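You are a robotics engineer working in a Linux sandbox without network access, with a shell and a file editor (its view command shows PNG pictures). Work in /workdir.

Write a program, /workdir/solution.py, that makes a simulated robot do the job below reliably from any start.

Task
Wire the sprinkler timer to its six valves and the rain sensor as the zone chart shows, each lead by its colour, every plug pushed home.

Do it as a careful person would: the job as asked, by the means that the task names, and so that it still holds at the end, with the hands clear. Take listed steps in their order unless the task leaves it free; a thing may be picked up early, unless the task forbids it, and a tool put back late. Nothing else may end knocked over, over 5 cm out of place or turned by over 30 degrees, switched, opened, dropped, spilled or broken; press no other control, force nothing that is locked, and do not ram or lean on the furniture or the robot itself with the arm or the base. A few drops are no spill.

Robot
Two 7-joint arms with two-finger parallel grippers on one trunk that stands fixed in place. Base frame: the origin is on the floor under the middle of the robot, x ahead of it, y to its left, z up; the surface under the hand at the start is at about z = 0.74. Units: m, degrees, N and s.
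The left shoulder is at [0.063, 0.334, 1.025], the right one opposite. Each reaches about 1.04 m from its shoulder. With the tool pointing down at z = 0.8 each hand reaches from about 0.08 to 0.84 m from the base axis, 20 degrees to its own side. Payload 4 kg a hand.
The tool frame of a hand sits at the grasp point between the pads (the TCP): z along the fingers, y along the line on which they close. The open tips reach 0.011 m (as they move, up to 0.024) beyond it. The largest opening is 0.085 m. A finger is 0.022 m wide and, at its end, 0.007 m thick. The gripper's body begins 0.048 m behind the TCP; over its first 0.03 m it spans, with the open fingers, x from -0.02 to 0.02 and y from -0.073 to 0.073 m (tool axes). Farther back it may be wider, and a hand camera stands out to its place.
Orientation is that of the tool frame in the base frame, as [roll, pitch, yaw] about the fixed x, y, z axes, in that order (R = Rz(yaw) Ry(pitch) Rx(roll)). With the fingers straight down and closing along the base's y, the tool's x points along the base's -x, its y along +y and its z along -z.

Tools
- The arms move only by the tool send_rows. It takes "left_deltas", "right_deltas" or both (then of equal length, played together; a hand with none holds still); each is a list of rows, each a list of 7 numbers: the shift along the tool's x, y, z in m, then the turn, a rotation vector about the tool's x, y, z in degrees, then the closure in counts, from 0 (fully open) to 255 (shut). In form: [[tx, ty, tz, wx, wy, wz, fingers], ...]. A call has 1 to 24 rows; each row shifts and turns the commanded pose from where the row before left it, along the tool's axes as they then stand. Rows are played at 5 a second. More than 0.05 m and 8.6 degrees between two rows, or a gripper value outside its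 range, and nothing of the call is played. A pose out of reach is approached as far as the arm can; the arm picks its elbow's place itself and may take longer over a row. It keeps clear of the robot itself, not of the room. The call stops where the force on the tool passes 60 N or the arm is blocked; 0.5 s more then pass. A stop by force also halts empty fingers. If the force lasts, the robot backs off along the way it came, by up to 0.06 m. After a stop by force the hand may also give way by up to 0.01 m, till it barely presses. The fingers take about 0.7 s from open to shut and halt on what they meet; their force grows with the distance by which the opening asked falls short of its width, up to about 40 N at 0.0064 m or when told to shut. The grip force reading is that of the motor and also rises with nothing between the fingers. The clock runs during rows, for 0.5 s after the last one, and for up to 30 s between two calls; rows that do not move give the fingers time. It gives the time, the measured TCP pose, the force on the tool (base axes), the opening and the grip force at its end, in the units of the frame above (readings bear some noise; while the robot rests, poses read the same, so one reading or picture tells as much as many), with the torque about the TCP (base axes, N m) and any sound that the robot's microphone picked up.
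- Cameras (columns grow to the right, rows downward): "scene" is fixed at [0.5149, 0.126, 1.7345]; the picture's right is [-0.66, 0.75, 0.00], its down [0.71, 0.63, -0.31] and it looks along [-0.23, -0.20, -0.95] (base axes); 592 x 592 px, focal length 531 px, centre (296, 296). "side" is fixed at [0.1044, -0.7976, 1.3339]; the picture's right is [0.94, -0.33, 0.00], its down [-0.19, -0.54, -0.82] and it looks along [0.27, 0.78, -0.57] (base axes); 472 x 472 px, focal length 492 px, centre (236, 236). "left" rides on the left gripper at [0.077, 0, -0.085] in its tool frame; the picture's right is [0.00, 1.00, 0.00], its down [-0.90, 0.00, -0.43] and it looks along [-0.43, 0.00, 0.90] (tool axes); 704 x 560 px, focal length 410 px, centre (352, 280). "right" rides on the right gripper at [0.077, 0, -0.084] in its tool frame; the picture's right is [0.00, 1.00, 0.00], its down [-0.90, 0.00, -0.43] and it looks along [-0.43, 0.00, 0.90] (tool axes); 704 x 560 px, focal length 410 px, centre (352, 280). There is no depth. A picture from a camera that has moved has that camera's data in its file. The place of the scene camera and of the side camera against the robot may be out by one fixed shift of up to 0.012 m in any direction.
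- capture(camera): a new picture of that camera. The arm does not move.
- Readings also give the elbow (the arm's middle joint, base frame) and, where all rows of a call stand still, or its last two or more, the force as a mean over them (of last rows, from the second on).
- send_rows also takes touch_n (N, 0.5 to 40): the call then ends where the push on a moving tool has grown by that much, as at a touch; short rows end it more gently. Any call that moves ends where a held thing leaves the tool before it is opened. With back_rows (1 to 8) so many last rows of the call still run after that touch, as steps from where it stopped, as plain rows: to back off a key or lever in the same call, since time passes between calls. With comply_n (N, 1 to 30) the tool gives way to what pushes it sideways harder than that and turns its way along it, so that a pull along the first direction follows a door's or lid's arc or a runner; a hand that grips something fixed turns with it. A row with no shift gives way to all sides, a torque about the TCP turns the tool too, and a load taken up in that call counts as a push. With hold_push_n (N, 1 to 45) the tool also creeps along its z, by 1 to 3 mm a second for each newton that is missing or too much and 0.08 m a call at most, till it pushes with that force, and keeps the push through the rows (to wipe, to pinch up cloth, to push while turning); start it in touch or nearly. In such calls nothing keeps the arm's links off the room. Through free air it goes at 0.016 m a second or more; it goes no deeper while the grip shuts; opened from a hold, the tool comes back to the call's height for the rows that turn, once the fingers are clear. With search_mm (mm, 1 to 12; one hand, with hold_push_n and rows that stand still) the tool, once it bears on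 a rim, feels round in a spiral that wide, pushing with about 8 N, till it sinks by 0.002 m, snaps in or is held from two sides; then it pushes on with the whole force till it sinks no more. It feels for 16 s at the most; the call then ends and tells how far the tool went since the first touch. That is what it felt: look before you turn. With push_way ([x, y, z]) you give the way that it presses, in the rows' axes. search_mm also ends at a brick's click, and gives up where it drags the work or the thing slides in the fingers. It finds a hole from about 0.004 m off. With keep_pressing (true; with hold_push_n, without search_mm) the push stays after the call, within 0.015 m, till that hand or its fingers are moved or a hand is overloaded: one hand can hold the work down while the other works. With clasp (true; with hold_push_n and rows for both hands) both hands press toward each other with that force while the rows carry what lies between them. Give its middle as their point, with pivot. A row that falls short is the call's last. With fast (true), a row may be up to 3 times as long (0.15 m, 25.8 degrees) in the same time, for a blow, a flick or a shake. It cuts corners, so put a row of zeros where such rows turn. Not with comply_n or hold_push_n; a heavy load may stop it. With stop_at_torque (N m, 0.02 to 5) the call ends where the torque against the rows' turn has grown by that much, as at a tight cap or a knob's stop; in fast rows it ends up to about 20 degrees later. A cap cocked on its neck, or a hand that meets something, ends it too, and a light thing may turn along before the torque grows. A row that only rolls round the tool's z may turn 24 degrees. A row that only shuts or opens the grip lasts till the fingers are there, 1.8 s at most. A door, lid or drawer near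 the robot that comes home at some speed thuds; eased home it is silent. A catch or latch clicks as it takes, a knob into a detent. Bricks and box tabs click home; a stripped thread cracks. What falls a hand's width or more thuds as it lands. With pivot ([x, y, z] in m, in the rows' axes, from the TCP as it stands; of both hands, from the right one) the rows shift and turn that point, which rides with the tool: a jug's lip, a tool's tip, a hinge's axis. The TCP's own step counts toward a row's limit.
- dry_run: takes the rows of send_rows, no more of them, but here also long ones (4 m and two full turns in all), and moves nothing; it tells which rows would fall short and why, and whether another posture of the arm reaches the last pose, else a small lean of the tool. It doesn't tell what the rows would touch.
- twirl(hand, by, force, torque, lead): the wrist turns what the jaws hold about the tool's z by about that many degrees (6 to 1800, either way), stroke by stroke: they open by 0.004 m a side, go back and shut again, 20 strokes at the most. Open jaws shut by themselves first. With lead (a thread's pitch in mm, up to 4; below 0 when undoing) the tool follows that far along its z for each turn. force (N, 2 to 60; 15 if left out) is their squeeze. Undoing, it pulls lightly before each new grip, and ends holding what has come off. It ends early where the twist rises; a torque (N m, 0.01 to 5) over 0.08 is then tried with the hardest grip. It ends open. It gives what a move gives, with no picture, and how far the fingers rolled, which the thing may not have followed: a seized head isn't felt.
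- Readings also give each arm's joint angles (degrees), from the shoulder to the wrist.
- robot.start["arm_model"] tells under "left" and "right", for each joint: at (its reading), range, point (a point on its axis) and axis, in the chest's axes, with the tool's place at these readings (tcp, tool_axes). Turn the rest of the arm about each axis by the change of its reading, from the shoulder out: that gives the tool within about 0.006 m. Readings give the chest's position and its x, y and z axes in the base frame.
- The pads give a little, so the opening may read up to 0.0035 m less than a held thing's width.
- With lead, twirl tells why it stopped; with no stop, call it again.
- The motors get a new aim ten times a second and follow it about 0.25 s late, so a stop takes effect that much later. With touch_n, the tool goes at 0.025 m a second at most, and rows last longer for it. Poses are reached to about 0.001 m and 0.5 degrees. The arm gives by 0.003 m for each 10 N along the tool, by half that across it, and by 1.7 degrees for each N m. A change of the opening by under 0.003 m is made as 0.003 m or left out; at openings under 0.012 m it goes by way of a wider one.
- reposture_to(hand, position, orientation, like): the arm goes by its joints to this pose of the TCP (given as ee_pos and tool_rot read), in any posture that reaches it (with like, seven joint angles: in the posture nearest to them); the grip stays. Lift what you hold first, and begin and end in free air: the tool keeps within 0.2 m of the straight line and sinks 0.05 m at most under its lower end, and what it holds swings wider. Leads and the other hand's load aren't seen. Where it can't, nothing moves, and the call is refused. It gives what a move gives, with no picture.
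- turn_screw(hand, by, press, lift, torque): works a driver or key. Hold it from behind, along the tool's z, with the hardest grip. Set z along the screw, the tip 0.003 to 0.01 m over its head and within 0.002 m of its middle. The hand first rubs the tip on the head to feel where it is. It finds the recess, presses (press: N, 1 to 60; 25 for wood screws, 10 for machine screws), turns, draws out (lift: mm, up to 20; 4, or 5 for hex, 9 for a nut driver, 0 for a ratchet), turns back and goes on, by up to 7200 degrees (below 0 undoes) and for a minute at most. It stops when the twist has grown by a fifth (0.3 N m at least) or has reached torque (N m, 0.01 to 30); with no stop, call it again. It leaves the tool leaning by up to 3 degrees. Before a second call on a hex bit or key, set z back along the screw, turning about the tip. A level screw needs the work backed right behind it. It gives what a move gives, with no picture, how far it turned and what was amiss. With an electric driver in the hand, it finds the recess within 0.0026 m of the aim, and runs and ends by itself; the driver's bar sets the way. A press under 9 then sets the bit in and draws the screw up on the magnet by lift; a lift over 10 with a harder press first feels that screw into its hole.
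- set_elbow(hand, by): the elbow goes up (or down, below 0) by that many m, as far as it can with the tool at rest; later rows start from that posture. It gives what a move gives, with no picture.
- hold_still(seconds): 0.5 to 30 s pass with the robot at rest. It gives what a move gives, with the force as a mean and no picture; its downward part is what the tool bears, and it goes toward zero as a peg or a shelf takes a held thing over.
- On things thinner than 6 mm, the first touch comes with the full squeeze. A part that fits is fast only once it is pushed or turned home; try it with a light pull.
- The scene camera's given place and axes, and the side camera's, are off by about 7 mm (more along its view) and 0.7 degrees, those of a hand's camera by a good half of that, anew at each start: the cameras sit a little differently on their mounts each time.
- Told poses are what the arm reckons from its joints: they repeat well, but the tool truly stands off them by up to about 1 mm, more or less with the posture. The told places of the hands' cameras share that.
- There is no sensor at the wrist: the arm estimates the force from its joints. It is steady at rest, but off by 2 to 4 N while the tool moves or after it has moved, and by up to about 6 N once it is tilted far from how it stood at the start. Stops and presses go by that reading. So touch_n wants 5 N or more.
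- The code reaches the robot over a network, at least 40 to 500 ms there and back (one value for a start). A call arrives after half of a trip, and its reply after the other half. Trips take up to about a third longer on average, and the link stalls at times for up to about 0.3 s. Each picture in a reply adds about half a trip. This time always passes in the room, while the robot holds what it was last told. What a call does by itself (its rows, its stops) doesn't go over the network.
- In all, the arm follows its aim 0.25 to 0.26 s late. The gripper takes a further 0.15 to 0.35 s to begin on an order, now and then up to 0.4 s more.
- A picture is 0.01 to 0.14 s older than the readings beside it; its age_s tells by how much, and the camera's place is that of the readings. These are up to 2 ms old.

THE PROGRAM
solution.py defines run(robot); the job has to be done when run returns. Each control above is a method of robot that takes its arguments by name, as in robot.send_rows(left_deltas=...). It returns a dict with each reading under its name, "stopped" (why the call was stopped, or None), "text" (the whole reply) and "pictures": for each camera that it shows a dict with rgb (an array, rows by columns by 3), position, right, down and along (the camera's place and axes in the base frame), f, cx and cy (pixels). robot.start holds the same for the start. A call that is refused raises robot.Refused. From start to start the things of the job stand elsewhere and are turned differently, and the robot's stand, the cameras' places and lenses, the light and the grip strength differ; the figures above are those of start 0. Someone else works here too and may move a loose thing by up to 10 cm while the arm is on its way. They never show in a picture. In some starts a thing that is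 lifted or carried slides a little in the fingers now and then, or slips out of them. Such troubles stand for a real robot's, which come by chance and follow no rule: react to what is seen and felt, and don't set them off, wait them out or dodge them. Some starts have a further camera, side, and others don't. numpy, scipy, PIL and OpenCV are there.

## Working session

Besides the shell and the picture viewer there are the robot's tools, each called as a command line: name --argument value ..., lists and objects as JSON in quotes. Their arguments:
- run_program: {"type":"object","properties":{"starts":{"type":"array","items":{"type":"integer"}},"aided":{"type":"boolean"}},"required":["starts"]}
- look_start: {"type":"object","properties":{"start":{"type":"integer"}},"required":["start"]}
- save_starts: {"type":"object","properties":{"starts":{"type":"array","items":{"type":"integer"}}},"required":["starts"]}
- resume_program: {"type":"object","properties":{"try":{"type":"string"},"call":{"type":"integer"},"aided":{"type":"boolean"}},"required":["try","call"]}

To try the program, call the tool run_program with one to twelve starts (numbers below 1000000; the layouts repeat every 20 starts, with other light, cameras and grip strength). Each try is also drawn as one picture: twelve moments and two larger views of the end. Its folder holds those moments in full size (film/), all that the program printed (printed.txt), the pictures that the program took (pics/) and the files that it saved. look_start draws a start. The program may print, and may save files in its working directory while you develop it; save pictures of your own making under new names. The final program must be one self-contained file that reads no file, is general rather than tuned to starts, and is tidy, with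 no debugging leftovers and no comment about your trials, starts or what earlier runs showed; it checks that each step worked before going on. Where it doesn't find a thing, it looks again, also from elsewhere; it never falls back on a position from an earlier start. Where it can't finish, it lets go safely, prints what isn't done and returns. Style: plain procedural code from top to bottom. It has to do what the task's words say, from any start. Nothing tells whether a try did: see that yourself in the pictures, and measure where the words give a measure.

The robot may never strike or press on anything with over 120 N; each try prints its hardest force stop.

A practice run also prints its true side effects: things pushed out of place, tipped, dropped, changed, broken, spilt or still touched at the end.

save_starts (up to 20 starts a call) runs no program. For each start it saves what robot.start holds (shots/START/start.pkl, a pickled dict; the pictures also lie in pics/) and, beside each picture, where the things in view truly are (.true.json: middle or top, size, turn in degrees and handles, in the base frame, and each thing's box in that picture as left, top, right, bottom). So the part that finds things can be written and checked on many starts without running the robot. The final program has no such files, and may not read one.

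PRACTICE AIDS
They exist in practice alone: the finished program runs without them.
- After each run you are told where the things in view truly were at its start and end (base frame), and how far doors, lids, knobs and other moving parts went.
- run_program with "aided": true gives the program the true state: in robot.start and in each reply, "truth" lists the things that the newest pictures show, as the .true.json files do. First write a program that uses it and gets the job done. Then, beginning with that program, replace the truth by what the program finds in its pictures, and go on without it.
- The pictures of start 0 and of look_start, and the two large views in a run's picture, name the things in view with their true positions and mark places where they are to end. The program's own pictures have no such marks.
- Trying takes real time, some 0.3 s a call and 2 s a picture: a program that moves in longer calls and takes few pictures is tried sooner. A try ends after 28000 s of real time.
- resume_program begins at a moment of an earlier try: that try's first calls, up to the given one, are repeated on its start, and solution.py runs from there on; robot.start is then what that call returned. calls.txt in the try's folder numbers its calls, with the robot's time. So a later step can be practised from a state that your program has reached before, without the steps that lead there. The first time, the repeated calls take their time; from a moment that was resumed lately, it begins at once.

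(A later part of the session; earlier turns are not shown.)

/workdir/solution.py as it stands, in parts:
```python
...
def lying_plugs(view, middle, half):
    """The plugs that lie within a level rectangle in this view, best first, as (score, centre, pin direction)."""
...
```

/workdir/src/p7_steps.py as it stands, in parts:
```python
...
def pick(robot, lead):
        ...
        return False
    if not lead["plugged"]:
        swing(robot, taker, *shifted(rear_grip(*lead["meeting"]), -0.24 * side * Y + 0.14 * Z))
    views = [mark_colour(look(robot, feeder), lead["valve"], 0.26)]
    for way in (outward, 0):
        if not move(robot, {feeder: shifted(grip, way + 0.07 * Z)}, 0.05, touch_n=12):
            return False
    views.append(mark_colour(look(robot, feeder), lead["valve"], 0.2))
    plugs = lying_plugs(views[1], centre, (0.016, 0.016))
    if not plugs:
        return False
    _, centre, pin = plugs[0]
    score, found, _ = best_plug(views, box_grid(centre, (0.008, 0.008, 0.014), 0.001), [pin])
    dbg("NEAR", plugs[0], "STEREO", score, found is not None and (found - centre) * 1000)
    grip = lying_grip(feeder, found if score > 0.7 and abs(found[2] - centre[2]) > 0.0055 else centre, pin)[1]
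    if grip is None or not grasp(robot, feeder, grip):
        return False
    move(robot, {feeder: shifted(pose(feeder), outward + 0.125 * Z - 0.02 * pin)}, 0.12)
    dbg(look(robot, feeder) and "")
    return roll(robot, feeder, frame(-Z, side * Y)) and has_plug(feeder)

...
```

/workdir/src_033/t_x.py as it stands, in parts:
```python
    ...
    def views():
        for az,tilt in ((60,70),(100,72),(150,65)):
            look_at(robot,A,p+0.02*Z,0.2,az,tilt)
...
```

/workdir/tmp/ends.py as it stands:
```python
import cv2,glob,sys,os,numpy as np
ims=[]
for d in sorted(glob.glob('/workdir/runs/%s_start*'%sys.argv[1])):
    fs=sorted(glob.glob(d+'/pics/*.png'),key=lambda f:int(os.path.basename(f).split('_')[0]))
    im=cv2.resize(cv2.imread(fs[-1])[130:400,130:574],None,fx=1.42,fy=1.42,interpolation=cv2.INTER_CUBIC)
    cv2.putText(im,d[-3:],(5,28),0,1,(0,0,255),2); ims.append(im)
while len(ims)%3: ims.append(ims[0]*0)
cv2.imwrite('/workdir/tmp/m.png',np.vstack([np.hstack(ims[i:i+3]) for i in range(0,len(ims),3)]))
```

```bash
cd /workdir; python - <<'E'
p='src/p7_steps.py'; s=open(p).read()
s=s.replace('''    plugs = lying_plugs(views[1], centre, (0.016, 0.016))
    if not plugs:
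''','''    plugs = lying_plugs(views[1], centre, (0.016, 0.016))
    if not plugs and lead["picks"] > 2:
        plugs = lying_plugs(views[0], centre, (0.016, 0.016))
    if not plugs:
''')
open(p,'w').write(s)
E
python final.py; cp solution.py keep/final_038.py; cp -r src src_038; diff keep/final_033.py solution.py; python tmp/ends.py 033
```

```text
1142 lines
390a391,397
> def broad_areas(colours):
>     """For each pixel: does its colour prevail far round it, as that of a surface does and that of a lead does not?"""
>     small = np.uint8(np.dstack([colours.real, colours.imag, 0 * colours.real])[::4, ::4] * 100 + 100.5)
>     around = cv2.resize(cv2.medianBlur(small, 31), colours.shape[::-1]) / 100 - 1
>     return np.abs(around[..., 0] + 1j * around[..., 1] - colours) < 0.15
> 
> 
402,403c409,410
<     common = palette[(np.bincount(index[lit > 0], minlength=len(palette)) > 0.002 * index.size)
<                      & (own > (0.2 if is_white(valve) else 0.06))]
---
>     counts = np.bincount(index[(lit > 0) & broad_areas(colours)], minlength=len(palette))
>     common = palette[(counts > 0.002 * index.size) & (own > (0.2 if is_white(valve) else 0.06))]
815,816c822,823
< def withdraw(robot, hand):
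<     """Let go of a seated plug and rise; if a lead has caught on the hand, come down and try other ways out."""
---
> def withdraw(robot, hand, slides):
>     """Let go of a seated plug, slide out of the bend of its lead and rise; at a pull, go back and try other ways."""
818d824
<     move(robot, {hand: shifted(pose(hand), 0.02 * Z)}, 0.06)
820,823c826,833
<     top = np.append(place[:2], 1.0), axes
<     if lift(robot, hand, top):
<         return True
<     set_fingers(robot, hand, AJAR)
---
>     top = np.append((place + slides[0] * axes[:, 0])[:2], 1.0), axes
>     for slide in slides:
>         beside = place + slide * axes[:, 0]
>         if lift_along(robot, hand, [(beside, axes), (beside + 0.07 * Z, axes), top]):
>             return True
>     if lift(robot, hand, (place + 0.02 * Z, axes)):
>         set_fingers(robot, hand, AJAR)
>     place = pose(hand)[0]
825,826c835,836
<         for ahead in (-0.035, 0.035):
<             beside = place + ahead * axes[:, 0]
---
>         for slide in (-0.035, 0.035):
>             beside = place + slide * axes[:, 0]
835a846
>     slides = {"port": (0, 0.035, -0.035), "valve": (-0.035, -0.055, 0)}[end]
842c853
<             state["caught"] = not withdraw(robot, taker)
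---
>             state["caught"] = not withdraw(robot, taker, slides)
949a961,962
>     if not plugs and lead["picks"] > 2:
>         plugs = lying_plugs(views[0], centre, (0.016, 0.016))
1061c1074,1076
< def plug_valve(robot, lead):
---
> def plug_last(robot, lead):
>     """The taker pushes its plug into the one socket of this lead that is still empty."""
>     end = "valve" if "port" in lead["plugged"] else "port"
1063c1078
<     return sight_board(robot, lead, "valve", ahead, {}) and insert(robot, lead, "valve", ahead)
---
>     return sight_board(robot, lead, end, ahead, {}) and insert(robot, lead, end, ahead)
1070c1085
<         return plug_valve if lead["plugged"] else plug_port if feeding else catch
---
>         return plug_last if lead["plugged"] else plug_port if feeding else catch
1110,1112c1125,1131
<     for lead in leads:
<         if not state["caught"]:
<             wire(robot, lead)
---
>     for _ in range(2):
>         unfinished = [lead for lead in leads if len(lead["plugged"]) < 2]
>         for lead in unfinished:
>             if not state["caught"]:
>                 wire(robot, lead)
>         if unfinished and not state["caught"]:
>             inspect(robot, leads)
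1118,1119d1136
<         if leads:
<             inspect(robot, leads)
```

View /workdir/tmp/m.png

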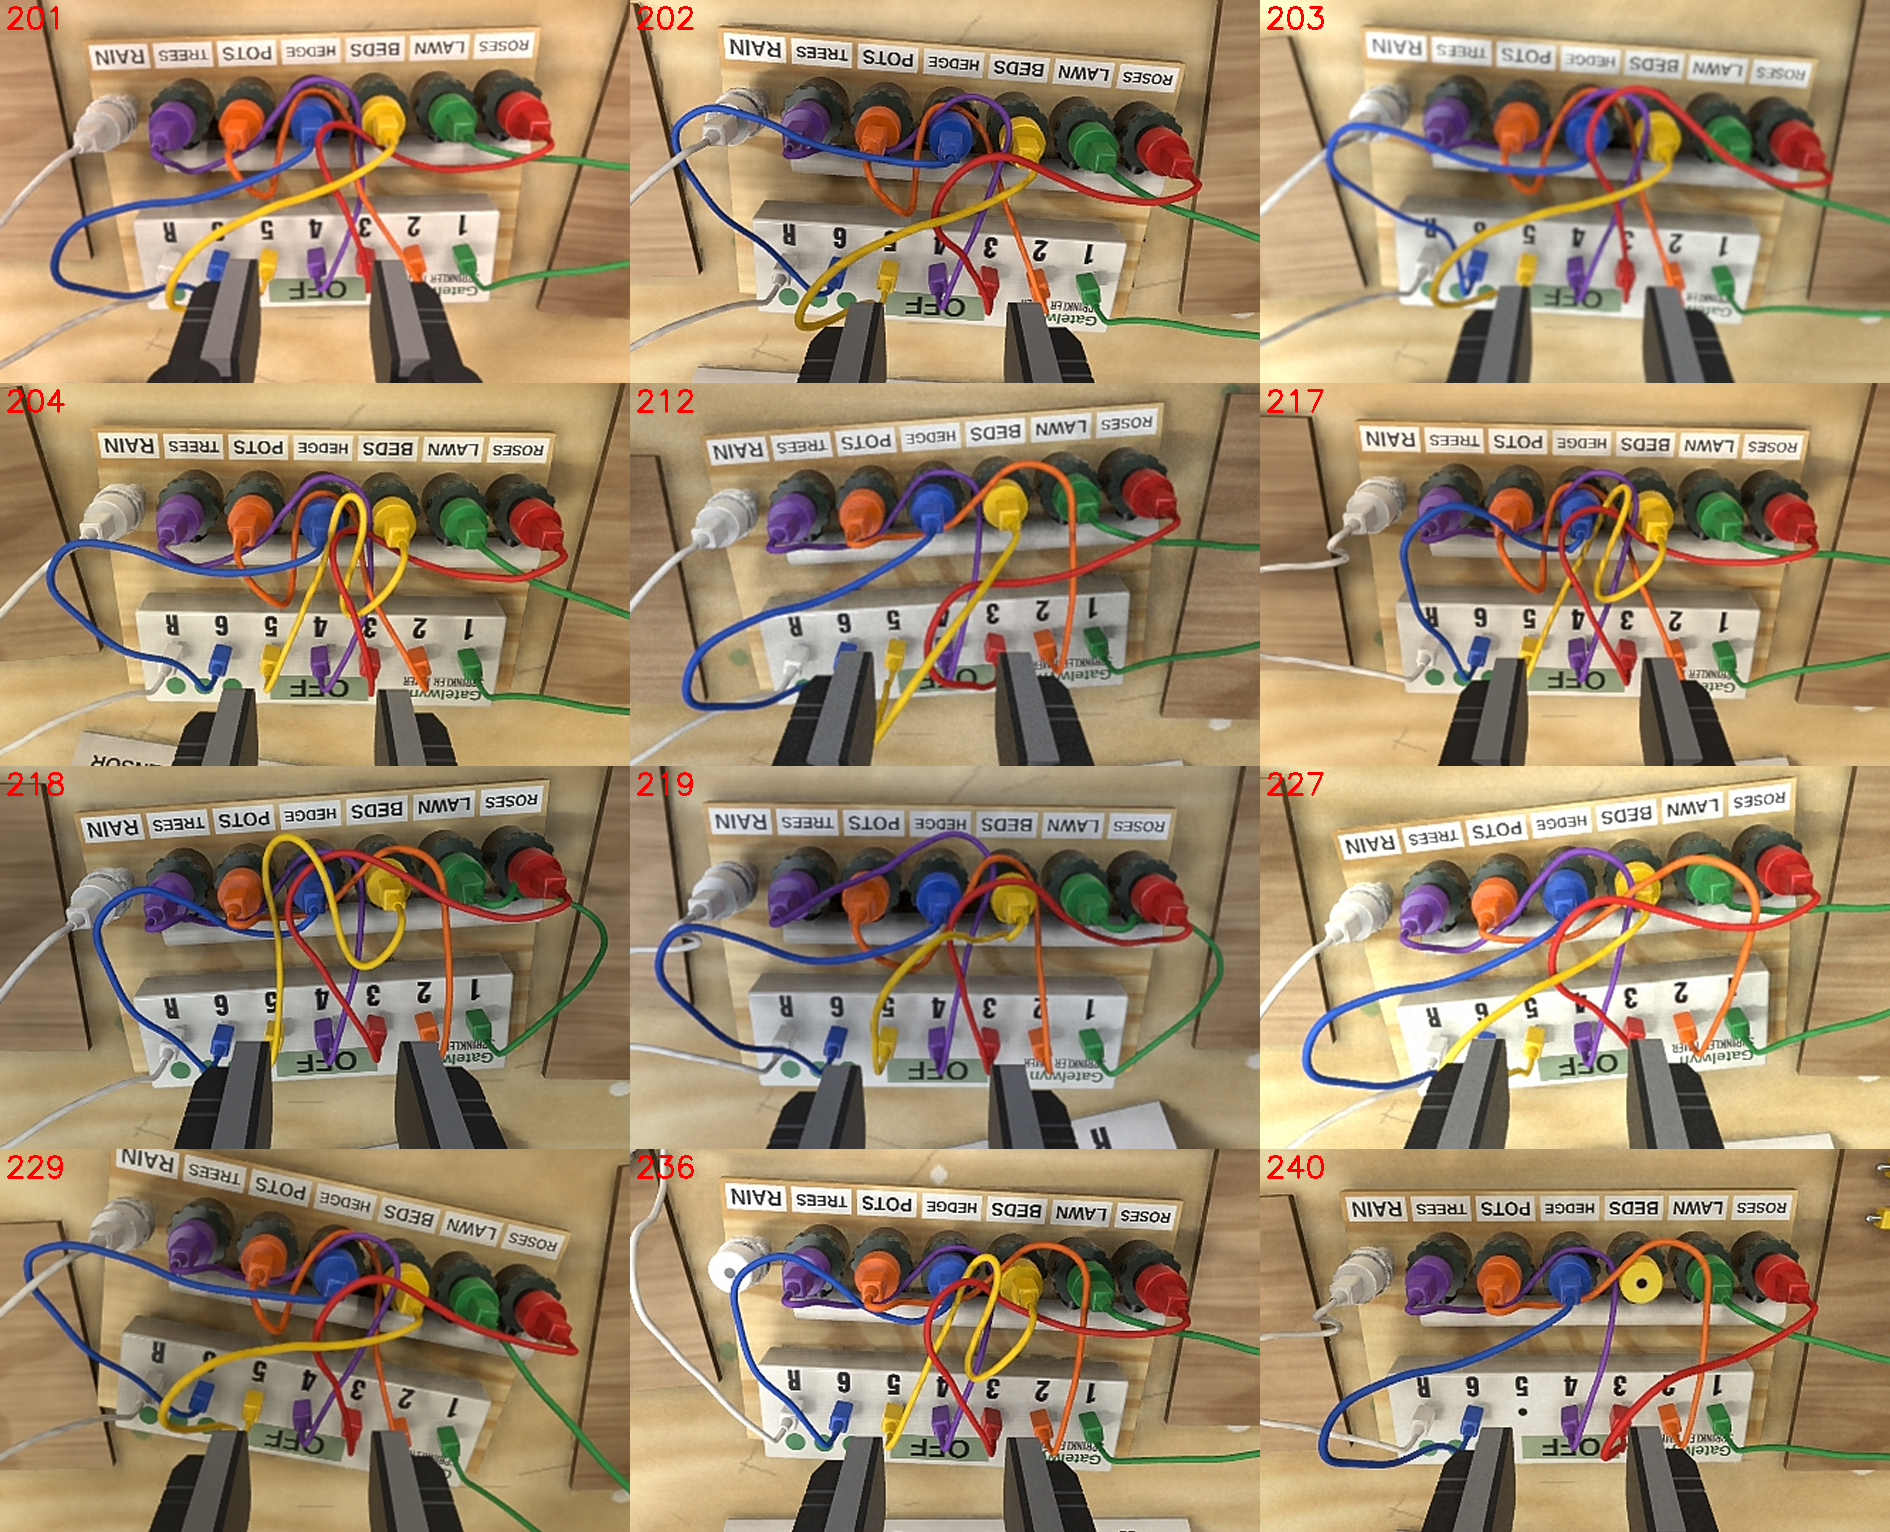

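run_program --starts '[300,301,302,303,305,307,309,311,313,316,318,319]' --aided false

```text
start 300: the program ran to its end; ended at 1601 s after 827 calls; force stops 0; side effects: none; picture: runs/038_start300/film.png
truly, at the start (base frame, m): orange lead middle [0.365, -0.431, 0.752]; orange plug middle [0.342, -0.331, 0.755], turned -159.0 degrees; orange plug middle [0.378, -0.33, 0.755], turned -51.0 degrees; yellow lead middle [0.319, 0.238, 0.752]; yellow plug middle [0.301, 0.138, 0.755], turned -106.0 degrees; yellow plug middle [0.337, 0.138, 0.755], turned -66.0 degrees; red lead middle [0.387, 0.239, 0.752]; red plug middle [0.369, 0.138, 0.755], turned -49.0 degrees; red plug middle [0.405, 0.138, 0.755], turned -82.0 degrees; white lead middle [0.454, 0.239, 0.752]; white plug middle [0.437, 0.138, 0.755], turned -72.0 degrees; white plug middle [0.473, 0.138, 0.755], turned -30.0 degrees; green lead middle [0.433, -0.427, 0.752]; green plug middle [0.41, -0.328, 0.755], turned -74.0 degrees; green plug middle [0.446, -0.326, 0.755], turned 5.0 degrees; blue lead middle [0.523, 0.239, 0.752]
truly, at the end (base frame, m): orange lead middle [0.371, -0.049, 0.858]; orange plug middle [0.468, -0.021, 0.803], turned 104.0 degrees; orange plug middle [0.36, -0.136, 0.831], turned 93.0 degrees; yellow lead middle [0.401, -0.121, 0.897]; yellow plug middle [0.469, -0.129, 0.802], turned 75.0 degrees; yellow plug middle [0.361, -0.047, 0.83], turned 89.0 degrees; red lead middle [0.377, -0.044, 0.872]; red plug middle [0.468, -0.057, 0.803], turned 76.0 degrees; red plug middle [0.362, 0.043, 0.831], turned 88.0 degrees; white lead middle [0.428, -0.258, 0.889]; white plug middle [0.468, -0.201, 0.802], turned 77.0 degrees; white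 plug middle [0.36, -0.227, 0.83], turned 89.0 degrees; green lead middle [0.406, 0.062, 0.862]; green plug middle [0.47, 0.016, 0.802], turned 100.0 degrees; green plug middle [0.361, -0.002, 0.831], turned 92.0 degrees; blue lead middle [0.383, -0.172, 0.866]

start 301: the program ran to its end; ended at 1564 s after 827 calls; force stops 0; side effects: none; picture: runs/038_start301/film.png
truly, at the start (base frame, m): orange lead middle [0.292, -0.439, 0.752]; orange plug middle [0.271, -0.339, 0.755], turned -160.0 degrees; orange plug middle [0.307, -0.338, 0.755], turned -53.0 degrees; yellow lead middle [0.285, 0.253, 0.752]; yellow plug middle [0.259, 0.154, 0.755], turned -111.0 degrees; yellow plug middle [0.295, 0.151, 0.755], turned -71.0 degrees; red lead middle [0.353, 0.248, 0.752]; red plug middle [0.327, 0.149, 0.755], turned -54.0 degrees; red plug middle [0.363, 0.146, 0.755], turned -87.0 degrees; white lead middle [0.421, 0.242, 0.752]; white plug middle [0.395, 0.143, 0.755], turned -77.0 degrees; white plug middle [0.43, 0.14, 0.755], turned -35.0 degrees; green lead middle [0.36, -0.437, 0.752]; green plug middle [0.339, -0.337, 0.755], turned -75.0 degrees; green plug middle [0.375, -0.337, 0.755], turned 4.0 degrees; blue lead middle [0.489, 0.236, 0.752]
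truly, at the end (base frame, m): orange lead middle [0.349, -0.094, 0.833]; orange plug middle [0.323, -0.153, 0.83], turned 92.0 degrees; orange plug middle [0.427, -0.032, 0.802], turned 108.0 degrees; yellow lead middle [0.365, -0.133, 0.898]; yellow plug middle [0.431, -0.14, 0.802], turned 75.0 degrees; yellow plug middle [0.32, -0.063, 0.83], turned 91.0 degrees; red lead middle [0.325, -0.063, 0.864]; red plug middle [0.428, -0.068, 0.803], turned 75.0 degrees; red plug middle [0.317, 0.026, 0.831], turned 90.0 degrees; white lead middle [0.396, -0.265, 0.895]; white plug middle [0.434, -0.212, 0.802], turned 78.0 degrees; white plug middle [0.327, -0.243, 0.83], turned 92.0 degrees; green lead middle [0.36, 0.046, 0.866]; green plug middle [0.426, 0.004, 0.802], turned 101.0 degrees; green plug middle [0.318, -0.018, 0.83], turned 95.0 degrees; blue lead middle [0.365, -0.181, 0.893]

start 302: the program ran to its end; ended at 1587 s after 837 calls; force stops 0; side effects: none; picture: runs/038_start302/film.png
truly, at the start (base frame, m): orange lead middle [0.304, -0.488, 0.752]; orange plug middle [0.282, -0.388, 0.755], turned -159.0 degrees; orange plug middle [0.318, -0.387, 0.755], turned -52.0 degrees; yellow lead middle [0.263, 0.189, 0.752]; yellow plug middle [0.252, 0.088, 0.755], turned -102.0 degrees; yellow plug middle [0.288, 0.09, 0.755], turned -62.0 degrees; red lead middle [0.331, 0.194, 0.752]; red plug middle [0.32, 0.092, 0.755], turned -46.0 degrees; red plug middle [0.356, 0.095, 0.755], turned -79.0 degrees; white lead middle [0.399, 0.199, 0.752]; white plug middle [0.388, 0.097, 0.755], turned -68.0 degrees; white plug middle [0.423, 0.099, 0.755], turned -26.0 degrees; green lead middle [0.372, -0.485, 0.752];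 green plug middle [0.35, -0.386, 0.755], turned -74.0 degrees; green plug middle [0.386, -0.384, 0.755], turned 4.0 degrees; blue lead middle [0.467, 0.203, 0.752]
truly, at the end (base frame, m): orange lead middle [0.36, -0.108, 0.833]; orange plug middle [0.329, -0.181, 0.831], turned 87.0 degrees; orange plug middle [0.445, -0.072, 0.802], turned 105.0 degrees; yellow lead middle [0.371, -0.168, 0.897]; yellow plug middle [0.437, -0.18, 0.802], turned 75.0 degrees; yellow plug middle [0.336, -0.091, 0.831], turned 86.0 degrees; red lead middle [0.341, -0.092, 0.867]; red plug middle [0.441, -0.108, 0.803], turned 75.0 degrees; red plug middle [0.341, -0.002, 0.831], turned 85.0 degrees; white lead middle [0.389, -0.303, 0.894]; white plug middle [0.432, -0.252, 0.802], turned 78.0 degrees; white plug middle [0.322, -0.271, 0.83], turned 86.0 degrees; green lead middle [0.401, -0.007, 0.902]; green plug middle [0.448, -0.036, 0.802], turned 102.0 degrees; green plug middle [0.338, -0.046, 0.831], turned 87.0 degrees; blue lead middle [0.352, -0.236, 0.856]

start 303: the program ran to its end; ended at 1753 s after 825 calls; force stops 0; side effects: none; picture: runs/038_start303/film.png
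truly, at the start (base frame, m): orange lead middle [0.324, -0.483, 0.752]; orange plug middle [0.294, -0.385, 0.755], turned -155.0 degrees; orange plug middle [0.33, -0.381, 0.755], turned -48.0 degrees; yellow lead middle [0.251, 0.197, 0.752]; yellow plug middle [0.234, 0.097, 0.755], turned -105.0 degrees; yellow plug middle [0.27, 0.097, 0.755], turned -65.0 degrees; red lead middle [0.319, 0.198, 0.752]; red plug middle [0.302, 0.098, 0.755], turned -49.0 degrees; red plug middle [0.338, 0.098, 0.755], turned -82.0 degrees; white lead middle [0.387, 0.199, 0.752]; white plug middle [0.37, 0.099, 0.755], turned -71.0 degrees; white plug middle [0.406, 0.099, 0.755], turned -30.0 degrees; green lead middle [0.391, -0.475, 0.752]; green plug middle [0.362, -0.377, 0.755], turned -70.0 degrees; green plug middle [0.398, -0.373, 0.755], turned 9.0 degrees; blue lead middle [0.455, 0.2, 0.752]
truly, at the end (base frame, m): orange lead middle [0.345, -0.125, 0.83]; orange plug middle [0.316, -0.18, 0.834], turned 85.0 degrees; orange plug middle [0.431, -0.07, 0.802], turned 108.0 degrees; yellow lead middle [0.36, -0.165, 0.898]; yellow plug middle [0.425, -0.178, 0.802], turned 75.0 degrees; yellow plug middle [0.322, -0.09, 0.83], turned 86.0 degrees; red lead middle [0.327, -0.09, 0.866]; red plug middle [0.428, -0.106, 0.803], turned 75.0 degrees; red plug middle [0.327, -0.001, 0.831], turned 84.0 degrees; white lead middle [0.378, -0.301, 0.893]; white plug middle [0.421, -0.25, 0.802], turned 78.0 degrees; white plug middle [0.311, -0.27, 0.83], turned 86.0 degrees; green lead middle [0.376, 0.015, 0.872]; green plug middle [0.434, -0.034, 0.803], turned 101.0 degrees; green plug middle [0.324, -0.045, 0.83], turned 89.0 degrees; blue lead middle [0.341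, -0.201, 0.859]

start 305: the program ran to its end; ended at 1601 s after 857 calls; force stops 0; side effects: none; picture: runs/038_start305/film.png
truly, at the start (base frame, m): orange lead middle [0.347, -0.476, 0.752]; orange plug middle [0.329, -0.375, 0.755], turned -161.0 degrees; orange plug middle [0.365, -0.375, 0.755], turned -54.0 degrees; yellow lead middle [0.302, 0.187, 0.752]; yellow plug middle [0.282, 0.088, 0.755], turned -107.0 degrees; yellow plug middle [0.318, 0.087, 0.755], turned -67.0 degrees; red lead middle [0.37, 0.187, 0.752]; red plug middle [0.35, 0.086, 0.755], turned -50.0 degrees; red plug middle [0.386, 0.086, 0.755], turned -83.0 degrees; white lead middle [0.438, 0.185, 0.752]; white plug middle [0.418, 0.085, 0.755], turned -73.0 degrees; white plug middle [0.454, 0.084, 0.755], turned -31.0 degrees; green lead middle [0.416, -0.475, 0.752]; green plug middle [0.397, -0.375, 0.755], turned -77.0 degrees; green plug middle [0.433, -0.375, 0.755], turned 2.0 degrees; blue lead middle [0.506, 0.184, 0.752]
truly, at the end (base frame, m): orange lead middle [0.42, -0.107, 0.851]; orange plug middle [0.505, -0.07, 0.802], turned 105.0 degrees; orange plug middle [0.409, -0.196, 0.83], turned 98.0 degrees; yellow lead middle [0.447, -0.18, 0.892]; yellow plug middle [0.516, -0.177, 0.803], turned 76.0 degrees; yellow plug middle [0.401, -0.106, 0.831], turned 96.0 degrees; red lead middle [0.431, -0.108, 0.869]; red plug middle [0.509, -0.106, 0.803], turned 75.0 degrees; red plug middle [0.392, -0.018, 0.83], turned 95.0 degrees; white lead middle [0.488, -0.306, 0.894]; white plug middle [0.523, -0.249, 0.803], turned 78.0 degrees; white plug middle [0.417, -0.286, 0.83], turned 95.0 degrees; green lead middle [0.434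, 0.006, 0.866]; green plug middle [0.502, -0.034, 0.803], turned 101.0 degrees; green plug middle [0.396, -0.062, 0.83], turned 98.0 degrees; blue lead middle [0.438, -0.217, 0.854]

start 307: the program ran to its end; ended at 1554 s after 823 calls; force stops 0; side effects: none; picture: runs/038_start307/film.png
truly, at the start (base frame, m): orange lead middle [0.352, -0.378, 0.752]; orange plug middle [0.334, -0.277, 0.755], turned -162.0 degrees; orange plug middle [0.37, -0.277, 0.755], turned -54.0 degrees; yellow lead middle [0.318, 0.297, 0.752]; yellow plug middle [0.3, 0.197, 0.755], turned -106.0 degrees; yellow plug middle [0.336, 0.197, 0.755], turned -66.0 degrees; red lead middle [0.386, 0.298, 0.752]; red plug middle [0.368, 0.197, 0.755], turned -49.0 degrees; red plug middle [0.404, 0.197, 0.755], turned -82.0 degrees; white lead middle [0.454, 0.298, 0.752]; white plug middle [0.436, 0.197, 0.755], turned -72.0 degrees; white plug middle [0.472, 0.197, 0.755], turned -30.0 degrees; green lead middle [0.42, -0.377, 0.752]; green plug middle [0.402, -0.277, 0.755], turned -77.0 degrees; green plug middle [0.438, -0.277, 0.755], turned 2.0 degrees; blue lead middle [0.522, 0.298, 0.752]
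truly, at the end (base frame, m): orange lead middle [0.387, 0.0, 0.839]; orange plug middle [0.477, 0.043, 0.803], turned 105.0 degrees; orange plug middle [0.383, -0.084, 0.83], turned 98.0 degrees; yellow lead middle [0.424, -0.061, 0.899]; yellow plug middle [0.49, -0.064, 0.802], turned 75.0 degrees; yellow plug middle [0.373, 0.005, 0.83], turned 96.0 degrees; red lead middle [0.387, 0.008, 0.875]; red plug middle [0.481, 0.008, 0.803], turned 76.0 degrees; red plug middle [0.363, 0.093, 0.831], turned 95.0 degrees; white lead middle [0.465, -0.191, 0.895]; white plug middle [0.498, -0.136, 0.803], turned 78.0 degrees; white plug middle [0.393, -0.174, 0.83], turned 96.0 degrees; green lead middle [0.408, 0.117, 0.873]; green plug middle [0.474, 0.08, 0.802], turned 101.0 degrees; green plug middle [0.368, 0.05, 0.83], turned 99.0 degrees; blue lead middle [0.412, -0.104, 0.858]

start 309: the program ran to its end; ended at 1635 s after 852 calls; force stops 0; side effects: none; picture: runs/038_start309/film.png
truly, at the start (base frame, m): orange lead middle [0.309, -0.476, 0.752]; orange plug middle [0.286, -0.376, 0.755], turned -159.0 degrees; orange plug middle [0.322, -0.375, 0.755], turned -52.0 degrees; yellow lead middle [0.253, 0.197, 0.752]; yellow plug middle [0.24, 0.096, 0.755], turned -103.0 degrees; yellow plug middle [0.276, 0.098, 0.755], turned -63.0 degrees; red lead middle [0.321, 0.201, 0.752]; red plug middle [0.308, 0.1, 0.755], turned -46.0 degrees; red plug middle [0.344, 0.102, 0.755], turned -79.0 degrees; white lead middle [0.388, 0.205, 0.752]; white plug middle [0.376, 0.104, 0.755], turned -69.0 degrees; white plug middle [0.412, 0.106, 0.755], turned -27.0 degrees; green lead middle [0.377, -0.473, 0.752]; green plug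 middle [0.354, -0.373, 0.755], turned -74.0 degrees; green plug middle [0.39, -0.372, 0.755], turned 4.0 degrees; blue lead middle [0.457, 0.209, 0.752]
truly, at the end (base frame, m): orange lead middle [0.316, -0.117, 0.827]; orange plug middle [0.295, -0.188, 0.83], turned 92.0 degrees; orange plug middle [0.401, -0.069, 0.803], turned 112.0 degrees; yellow lead middle [0.339, -0.167, 0.9]; yellow plug middle [0.403, -0.177, 0.802], turned 80.0 degrees; yellow plug middle [0.294, -0.098, 0.83], turned 91.0 degrees; red lead middle [0.301, -0.096, 0.872]; red plug middle [0.401, -0.105, 0.803], turned 80.0 degrees; red plug middle [0.292, -0.009, 0.831], turned 90.0 degrees; white lead middle [0.366, -0.299, 0.898]; white plug middle [0.405, -0.249, 0.802], turned 85.0 degrees; white plug middle [0.297, -0.278, 0.831], turned 95.0 degrees; green lead middle [0.353, -0.005, 0.9]; green plug middle [0.401, -0.033, 0.802], turned 109.0 degrees; green plug middle [0.294, -0.053, 0.831], turned 93.0 degrees; blue lead middle [0.316, -0.237, 0.848]

start 311: the program ran to its end; ended at 1840 s after 850 calls; force stops 0; side effects: none; picture: runs/038_start311/film.png
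truly, at the start (base frame, m): orange lead middle [0.406, -0.365, 0.752]; orange plug middle [0.391, -0.264, 0.755], turned -163.0 degrees; orange plug middle [0.427, -0.265, 0.755], turned -56.0 degrees; yellow lead middle [0.361, 0.3, 0.752]; yellow plug middle [0.342, 0.2, 0.755], turned -107.0 degrees; yellow plug middle [0.378, 0.2, 0.755], turned -67.0 degrees; red lead middle [0.43, 0.3, 0.752]; red plug middle [0.41, 0.199, 0.755], turned -50.0 degrees; red plug middle [0.446, 0.199, 0.755], turned -83.0 degrees; white lead middle [0.497, 0.299, 0.752]; white plug middle [0.478, 0.198, 0.755], turned -73.0 degrees; white plug middle [0.514, 0.198, 0.755], turned -31.0 degrees; green lead middle [0.474, -0.367, 0.752]; green plug middle [0.459, -0.266, 0.755], turned -79.0 degrees; green plug middle [0.495, -0.267, 0.755], turned 0.0 degrees; blue lead middle [0.566, 0.297, 0.752]
truly, at the end (base frame, m): orange lead middle [0.396, -0.026, 0.838]; orange plug middle [0.486, -0.007, 0.802], turned 99.0 degrees; orange plug middle [0.361, -0.106, 0.831], turned 85.0 degrees; yellow lead middle [0.42, -0.084, 0.906]; yellow plug middle [0.47, -0.114, 0.802], turned 79.0 degrees; yellow plug middle [0.376, -0.017, 0.831], turned 80.0 degrees; red lead middle [0.385, -0.014, 0.862]; red plug middle [0.48, -0.043, 0.803], turned 79.0 degrees; red plug middle [0.389, 0.071, 0.831], turned 79.0 degrees; white lead middle [0.417, -0.16, 0.888]; white plug middle [0.459, -0.185, 0.802], turned 70.0 degrees; white plug middle [0.347, -0.195, 0.831], turned 84.0 degrees; green lead middle [0.433, 0.071, 0.821]; green plug middle [0.492, 0.028, 0.802], turned 95.0 degrees; green plug middle [0.383, 0.028, 0.831], turned 86.0 degrees; blue lead middle [0.383, -0.161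, 0.868]

start 313: the program ran to its end; ended at 1745 s after 834 calls; force stops 0; side effects: none; picture: runs/038_start313/film.png
truly, at the start (base frame, m): orange lead middle [0.293, -0.469, 0.752]; orange plug middle [0.28, -0.367, 0.755], turned -165.0 degrees; orange plug middle [0.316, -0.369, 0.755], turned -57.0 degrees; yellow lead middle [0.256, 0.193, 0.752]; yellow plug middle [0.24, 0.092, 0.755], turned -105.0 degrees; yellow plug middle [0.276, 0.093, 0.755], turned -65.0 degrees; red lead middle [0.324, 0.194, 0.752]; red plug middle [0.308, 0.093, 0.755], turned -48.0 degrees; red plug middle [0.344, 0.094, 0.755], turned -81.0 degrees; white lead middle [0.392, 0.195, 0.752]; white plug middle [0.376, 0.095, 0.755], turned -71.0 degrees; white plug middle [0.412, 0.095, 0.755], turned -29.0 degrees; green lead middle [0.361, -0.472, 0.752]; green plug middle [0.348, -0.371, 0.755], turned -80.0 degrees; green plug middle [0.384, -0.373, 0.755], turned -1.0 degrees; blue lead middle [0.46, 0.196, 0.752]
truly, at the end (base frame, m): orange lead middle [0.356, -0.112, 0.83]; orange plug middle [0.331, -0.189, 0.83], turned 92.0 degrees; orange plug middle [0.435, -0.069, 0.802], turned 106.0 degrees; yellow lead middle [0.374, -0.169, 0.899]; yellow plug middle [0.439, -0.177, 0.803], turned 75.0 degrees; yellow plug middle [0.328, -0.099, 0.83], turned 91.0 degrees; red lead middle [0.341, -0.089, 0.857]; red plug middle [0.436, -0.105, 0.803], turned 75.0 degrees; red plug middle [0.326, -0.009, 0.83], turned 91.0 degrees; white lead middle [0.39, -0.313, 0.841]; white plug middle [0.44, -0.249, 0.802], turned 78.0 degrees; white plug middle [0.333, -0.279, 0.83], turned 91.0 degrees; green lead middle [0.367, -0.003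, 0.824]; green plug middle [0.434, -0.033, 0.802], turned 101.0 degrees; green plug middle [0.326, -0.054, 0.831], turned 96.0 degrees; blue lead middle [0.368, -0.226, 0.853]

start 316: the program ran to its end; ended at 1599 s after 842 calls; force stops 0; side effects: none; picture: runs/038_start316/film.png
truly, at the start (base frame, m): orange lead middle [0.363, -0.272, 0.752]; orange plug middle [0.334, -0.174, 0.755], turned -155.0 degrees; orange plug middle [0.369, -0.17, 0.755], turned -48.0 degrees; yellow lead middle [0.318, 0.397, 0.752]; yellow plug middle [0.3, 0.297, 0.755], turned -106.0 degrees; yellow plug middle [0.336, 0.297, 0.755], turned -66.0 degrees; red lead middle [0.386, 0.398, 0.752]; red plug middle [0.368, 0.297, 0.755], turned -49.0 degrees; red plug middle [0.404, 0.297, 0.755], turned -82.0 degrees; white lead middle [0.454, 0.398, 0.752]; white plug middle [0.436, 0.297, 0.755], turned -72.0 degrees; white plug middle [0.472, 0.297, 0.755], turned -30.0 degrees; green lead middle [0.43, -0.264, 0.752]; green plug middle [0.401, -0.166, 0.755], turned -70.0 degrees; green plug middle [0.437, -0.162, 0.755], turned 8.0 degrees; blue lead middle [0.522, 0.398, 0.752]
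truly, at the end (base frame, m): orange lead middle [0.423, 0.112, 0.839]; orange plug middle [0.509, 0.145, 0.802], turned 107.0 degrees; orange plug middle [0.4, 0.029, 0.831], turned 93.0 degrees; yellow lead middle [0.43, 0.079, 0.845]; yellow plug middle [0.401, 0.119, 0.83], turned 90.0 degrees; yellow plug middle [0.508, 0.037, 0.802], turned 78.0 degrees; red lead middle [0.407, 0.124, 0.857]; red plug middle [0.507, 0.109, 0.803], turned 78.0 degrees; red plug middle [0.401, 0.208, 0.831], turned 88.0 degrees; white lead middle [0.468, -0.09, 0.892]; white plug middle [0.508, -0.035, 0.802], turned 80.0 degrees; white plug middle [0.399, -0.061, 0.83], turned 90.0 degrees; green lead middle [0.443, 0.213, 0.823]; green plug middle [0.509, 0.181, 0.802], turned 103.0 degrees; green plug middle [0.4, 0.164, 0.83], turned 93.0 degrees; blue lead middle [0.428, 0.005, 0.853]

start 318: the program ran to its end; ended at 1559 s after 824 calls; force stops 0; side effects: none; picture: runs/038_start318/film.png
truly, at the start (base frame, m): orange lead middle [0.292, -0.325, 0.752]; orange plug middle [0.275, -0.224, 0.755], turned -162.0 degrees; orange plug middle [0.311, -0.224, 0.755], turned -55.0 degrees; yellow lead middle [0.257, 0.342, 0.752]; yellow plug middle [0.238, 0.242, 0.755], turned -107.0 degrees; yellow plug middle [0.274, 0.242, 0.755], turned -67.0 degrees; red lead middle [0.326, 0.342, 0.752]; red plug middle [0.306, 0.241, 0.755], turned -50.0 degrees; red plug middle [0.342, 0.241, 0.755], turned -83.0 degrees; white lead middle [0.393, 0.341, 0.752]; white plug middle [0.374, 0.241, 0.755], turned -73.0 degrees; white plug middle [0.41, 0.24, 0.755], turned -31.0 degrees; green lead middle [0.36, -0.325, 0.752]; green plug middle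 [0.343, -0.224, 0.755], turned -77.0 degrees; green plug middle [0.379, -0.225, 0.755], turned 2.0 degrees; blue lead middle [0.462, 0.34, 0.752]
truly, at the end (base frame, m): orange lead middle [0.335, 0.033, 0.831]; orange plug middle [0.313, -0.044, 0.83], turned 95.0 degrees; orange plug middle [0.412, 0.081, 0.802], turned 107.0 degrees; yellow lead middle [0.339, 0.01, 0.856]; yellow plug middle [0.306, 0.047, 0.831], turned 94.0 degrees; yellow plug middle [0.42, -0.027, 0.802], turned 75.0 degrees; red lead middle [0.336, 0.044, 0.868]; red plug middle [0.415, 0.045, 0.803], turned 75.0 degrees; red plug middle [0.3, 0.135, 0.83], turned 93.0 degrees; white lead middle [0.376, -0.165, 0.842]; white plug middle [0.425, -0.099, 0.802], turned 77.0 degrees; white plug middle [0.319, -0.133, 0.83], turned 93.0 degrees; green lead middle [0.341, 0.159, 0.86]; green plug middle [0.41, 0.117, 0.802], turned 101.0 degrees; green plug middle [0.303, 0.091, 0.83], turned 97.0 degrees; blue lead middle [0.355, -0.07, 0.894]

start 319: the program ran to its end; ended at 1596 s after 813 calls; force stops 0; side effects: none; picture: runs/038_start319/film.png
truly, at the start (base frame, m): orange lead middle [0.273, -0.476, 0.752]; orange plug middle [0.261, -0.375, 0.755], turned -165.0 degrees; orange plug middle [0.297, -0.377, 0.755], turned -58.0 degrees; yellow lead middle [0.252, 0.196, 0.752]; yellow plug middle [0.237, 0.096, 0.755], turned -105.0 degrees; yellow plug middle [0.273, 0.097, 0.755], turned -65.0 degrees; red lead middle [0.321, 0.198, 0.752]; red plug middle [0.305, 0.097, 0.755], turned -48.0 degrees; red plug middle [0.341, 0.098, 0.755], turned -81.0 degrees; white lead middle [0.388, 0.2, 0.752]; white plug middle [0.373, 0.099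, 0.755], turned -71.0 degrees; white plug middle [0.409, 0.1, 0.755], turned -29.0 degrees; green lead middle [0.341, -0.48, 0.752]; green plug middle [0.329, -0.379, 0.755], turned -81.0 degrees; green plug middle [0.365, -0.382, 0.755], turned -2.0 degrees; blue lead middle [0.457, 0.201, 0.752]
truly, at the end (base frame, m): orange lead middle [0.373, -0.118, 0.83]; orange plug middle [0.345, -0.194, 0.83], turned 90.0 degrees; orange plug middle [0.454, -0.078, 0.802], turned 106.0 degrees; yellow lead middle [0.388, -0.176, 0.899]; yellow plug middle [0.453, -0.186, 0.802], turned 75.0 degrees; yellow plug middle [0.345, -0.103, 0.83], turned 89.0 degrees; red lead middle [0.351, -0.102, 0.865]; red plug middle [0.453, -0.114, 0.803], turned 75.0 degrees; red plug middle [0.346, -0.014, 0.831], turned 87.0 degrees; white lead middle [0.412, -0.325, 0.873]; white plug middle [0.452, -0.258, 0.802], turned 78.0 degrees; white plug middle [0.343, -0.284, 0.83], turned 89.0 degrees; green lead middle [0.39, 0.003, 0.866]; green plug middle [0.454, -0.042, 0.802], turned 101.0 degrees; green plug middle [0.346, -0.059, 0.83], turned 92.0 degrees; blue lead middle [0.384, -0.224, 0.892]
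```

```bash
cd /workdir; cmp solution.py keep/final_038.py; wc -c runs/038_start*/printed.txt; python tmp/ends.py 038; ls runs/038_start303; head -5 runs/038_start303/calls.txt | cut -c1-250; grep -n -i -E "snap|pop|thud" runs/038_start303/calls.txt | cut -c1-200 | head -30
```

```text
0 runs/038_start300/printed.txt
0 runs/038_start301/printed.txt
0 runs/038_start302/printed.txt
0 runs/038_start303/printed.txt
0 runs/038_start305/printed.txt
0 runs/038_start307/printed.txt
0 runs/038_start309/printed.txt
0 runs/038_start311/printed.txt
0 runs/038_start313/printed.txt
0 runs/038_start316/printed.txt
0 runs/038_start318/printed.txt
0 runs/038_start319/printed.txt
0 total
calls.txt
film
film.png
pics
printed.txt
solution.py
1 1.4 s send_rows
2 9.5 s reposture_to
3 11.0 s reposture_to
4 12.3 s hold_still
5 12.6 s capture
```

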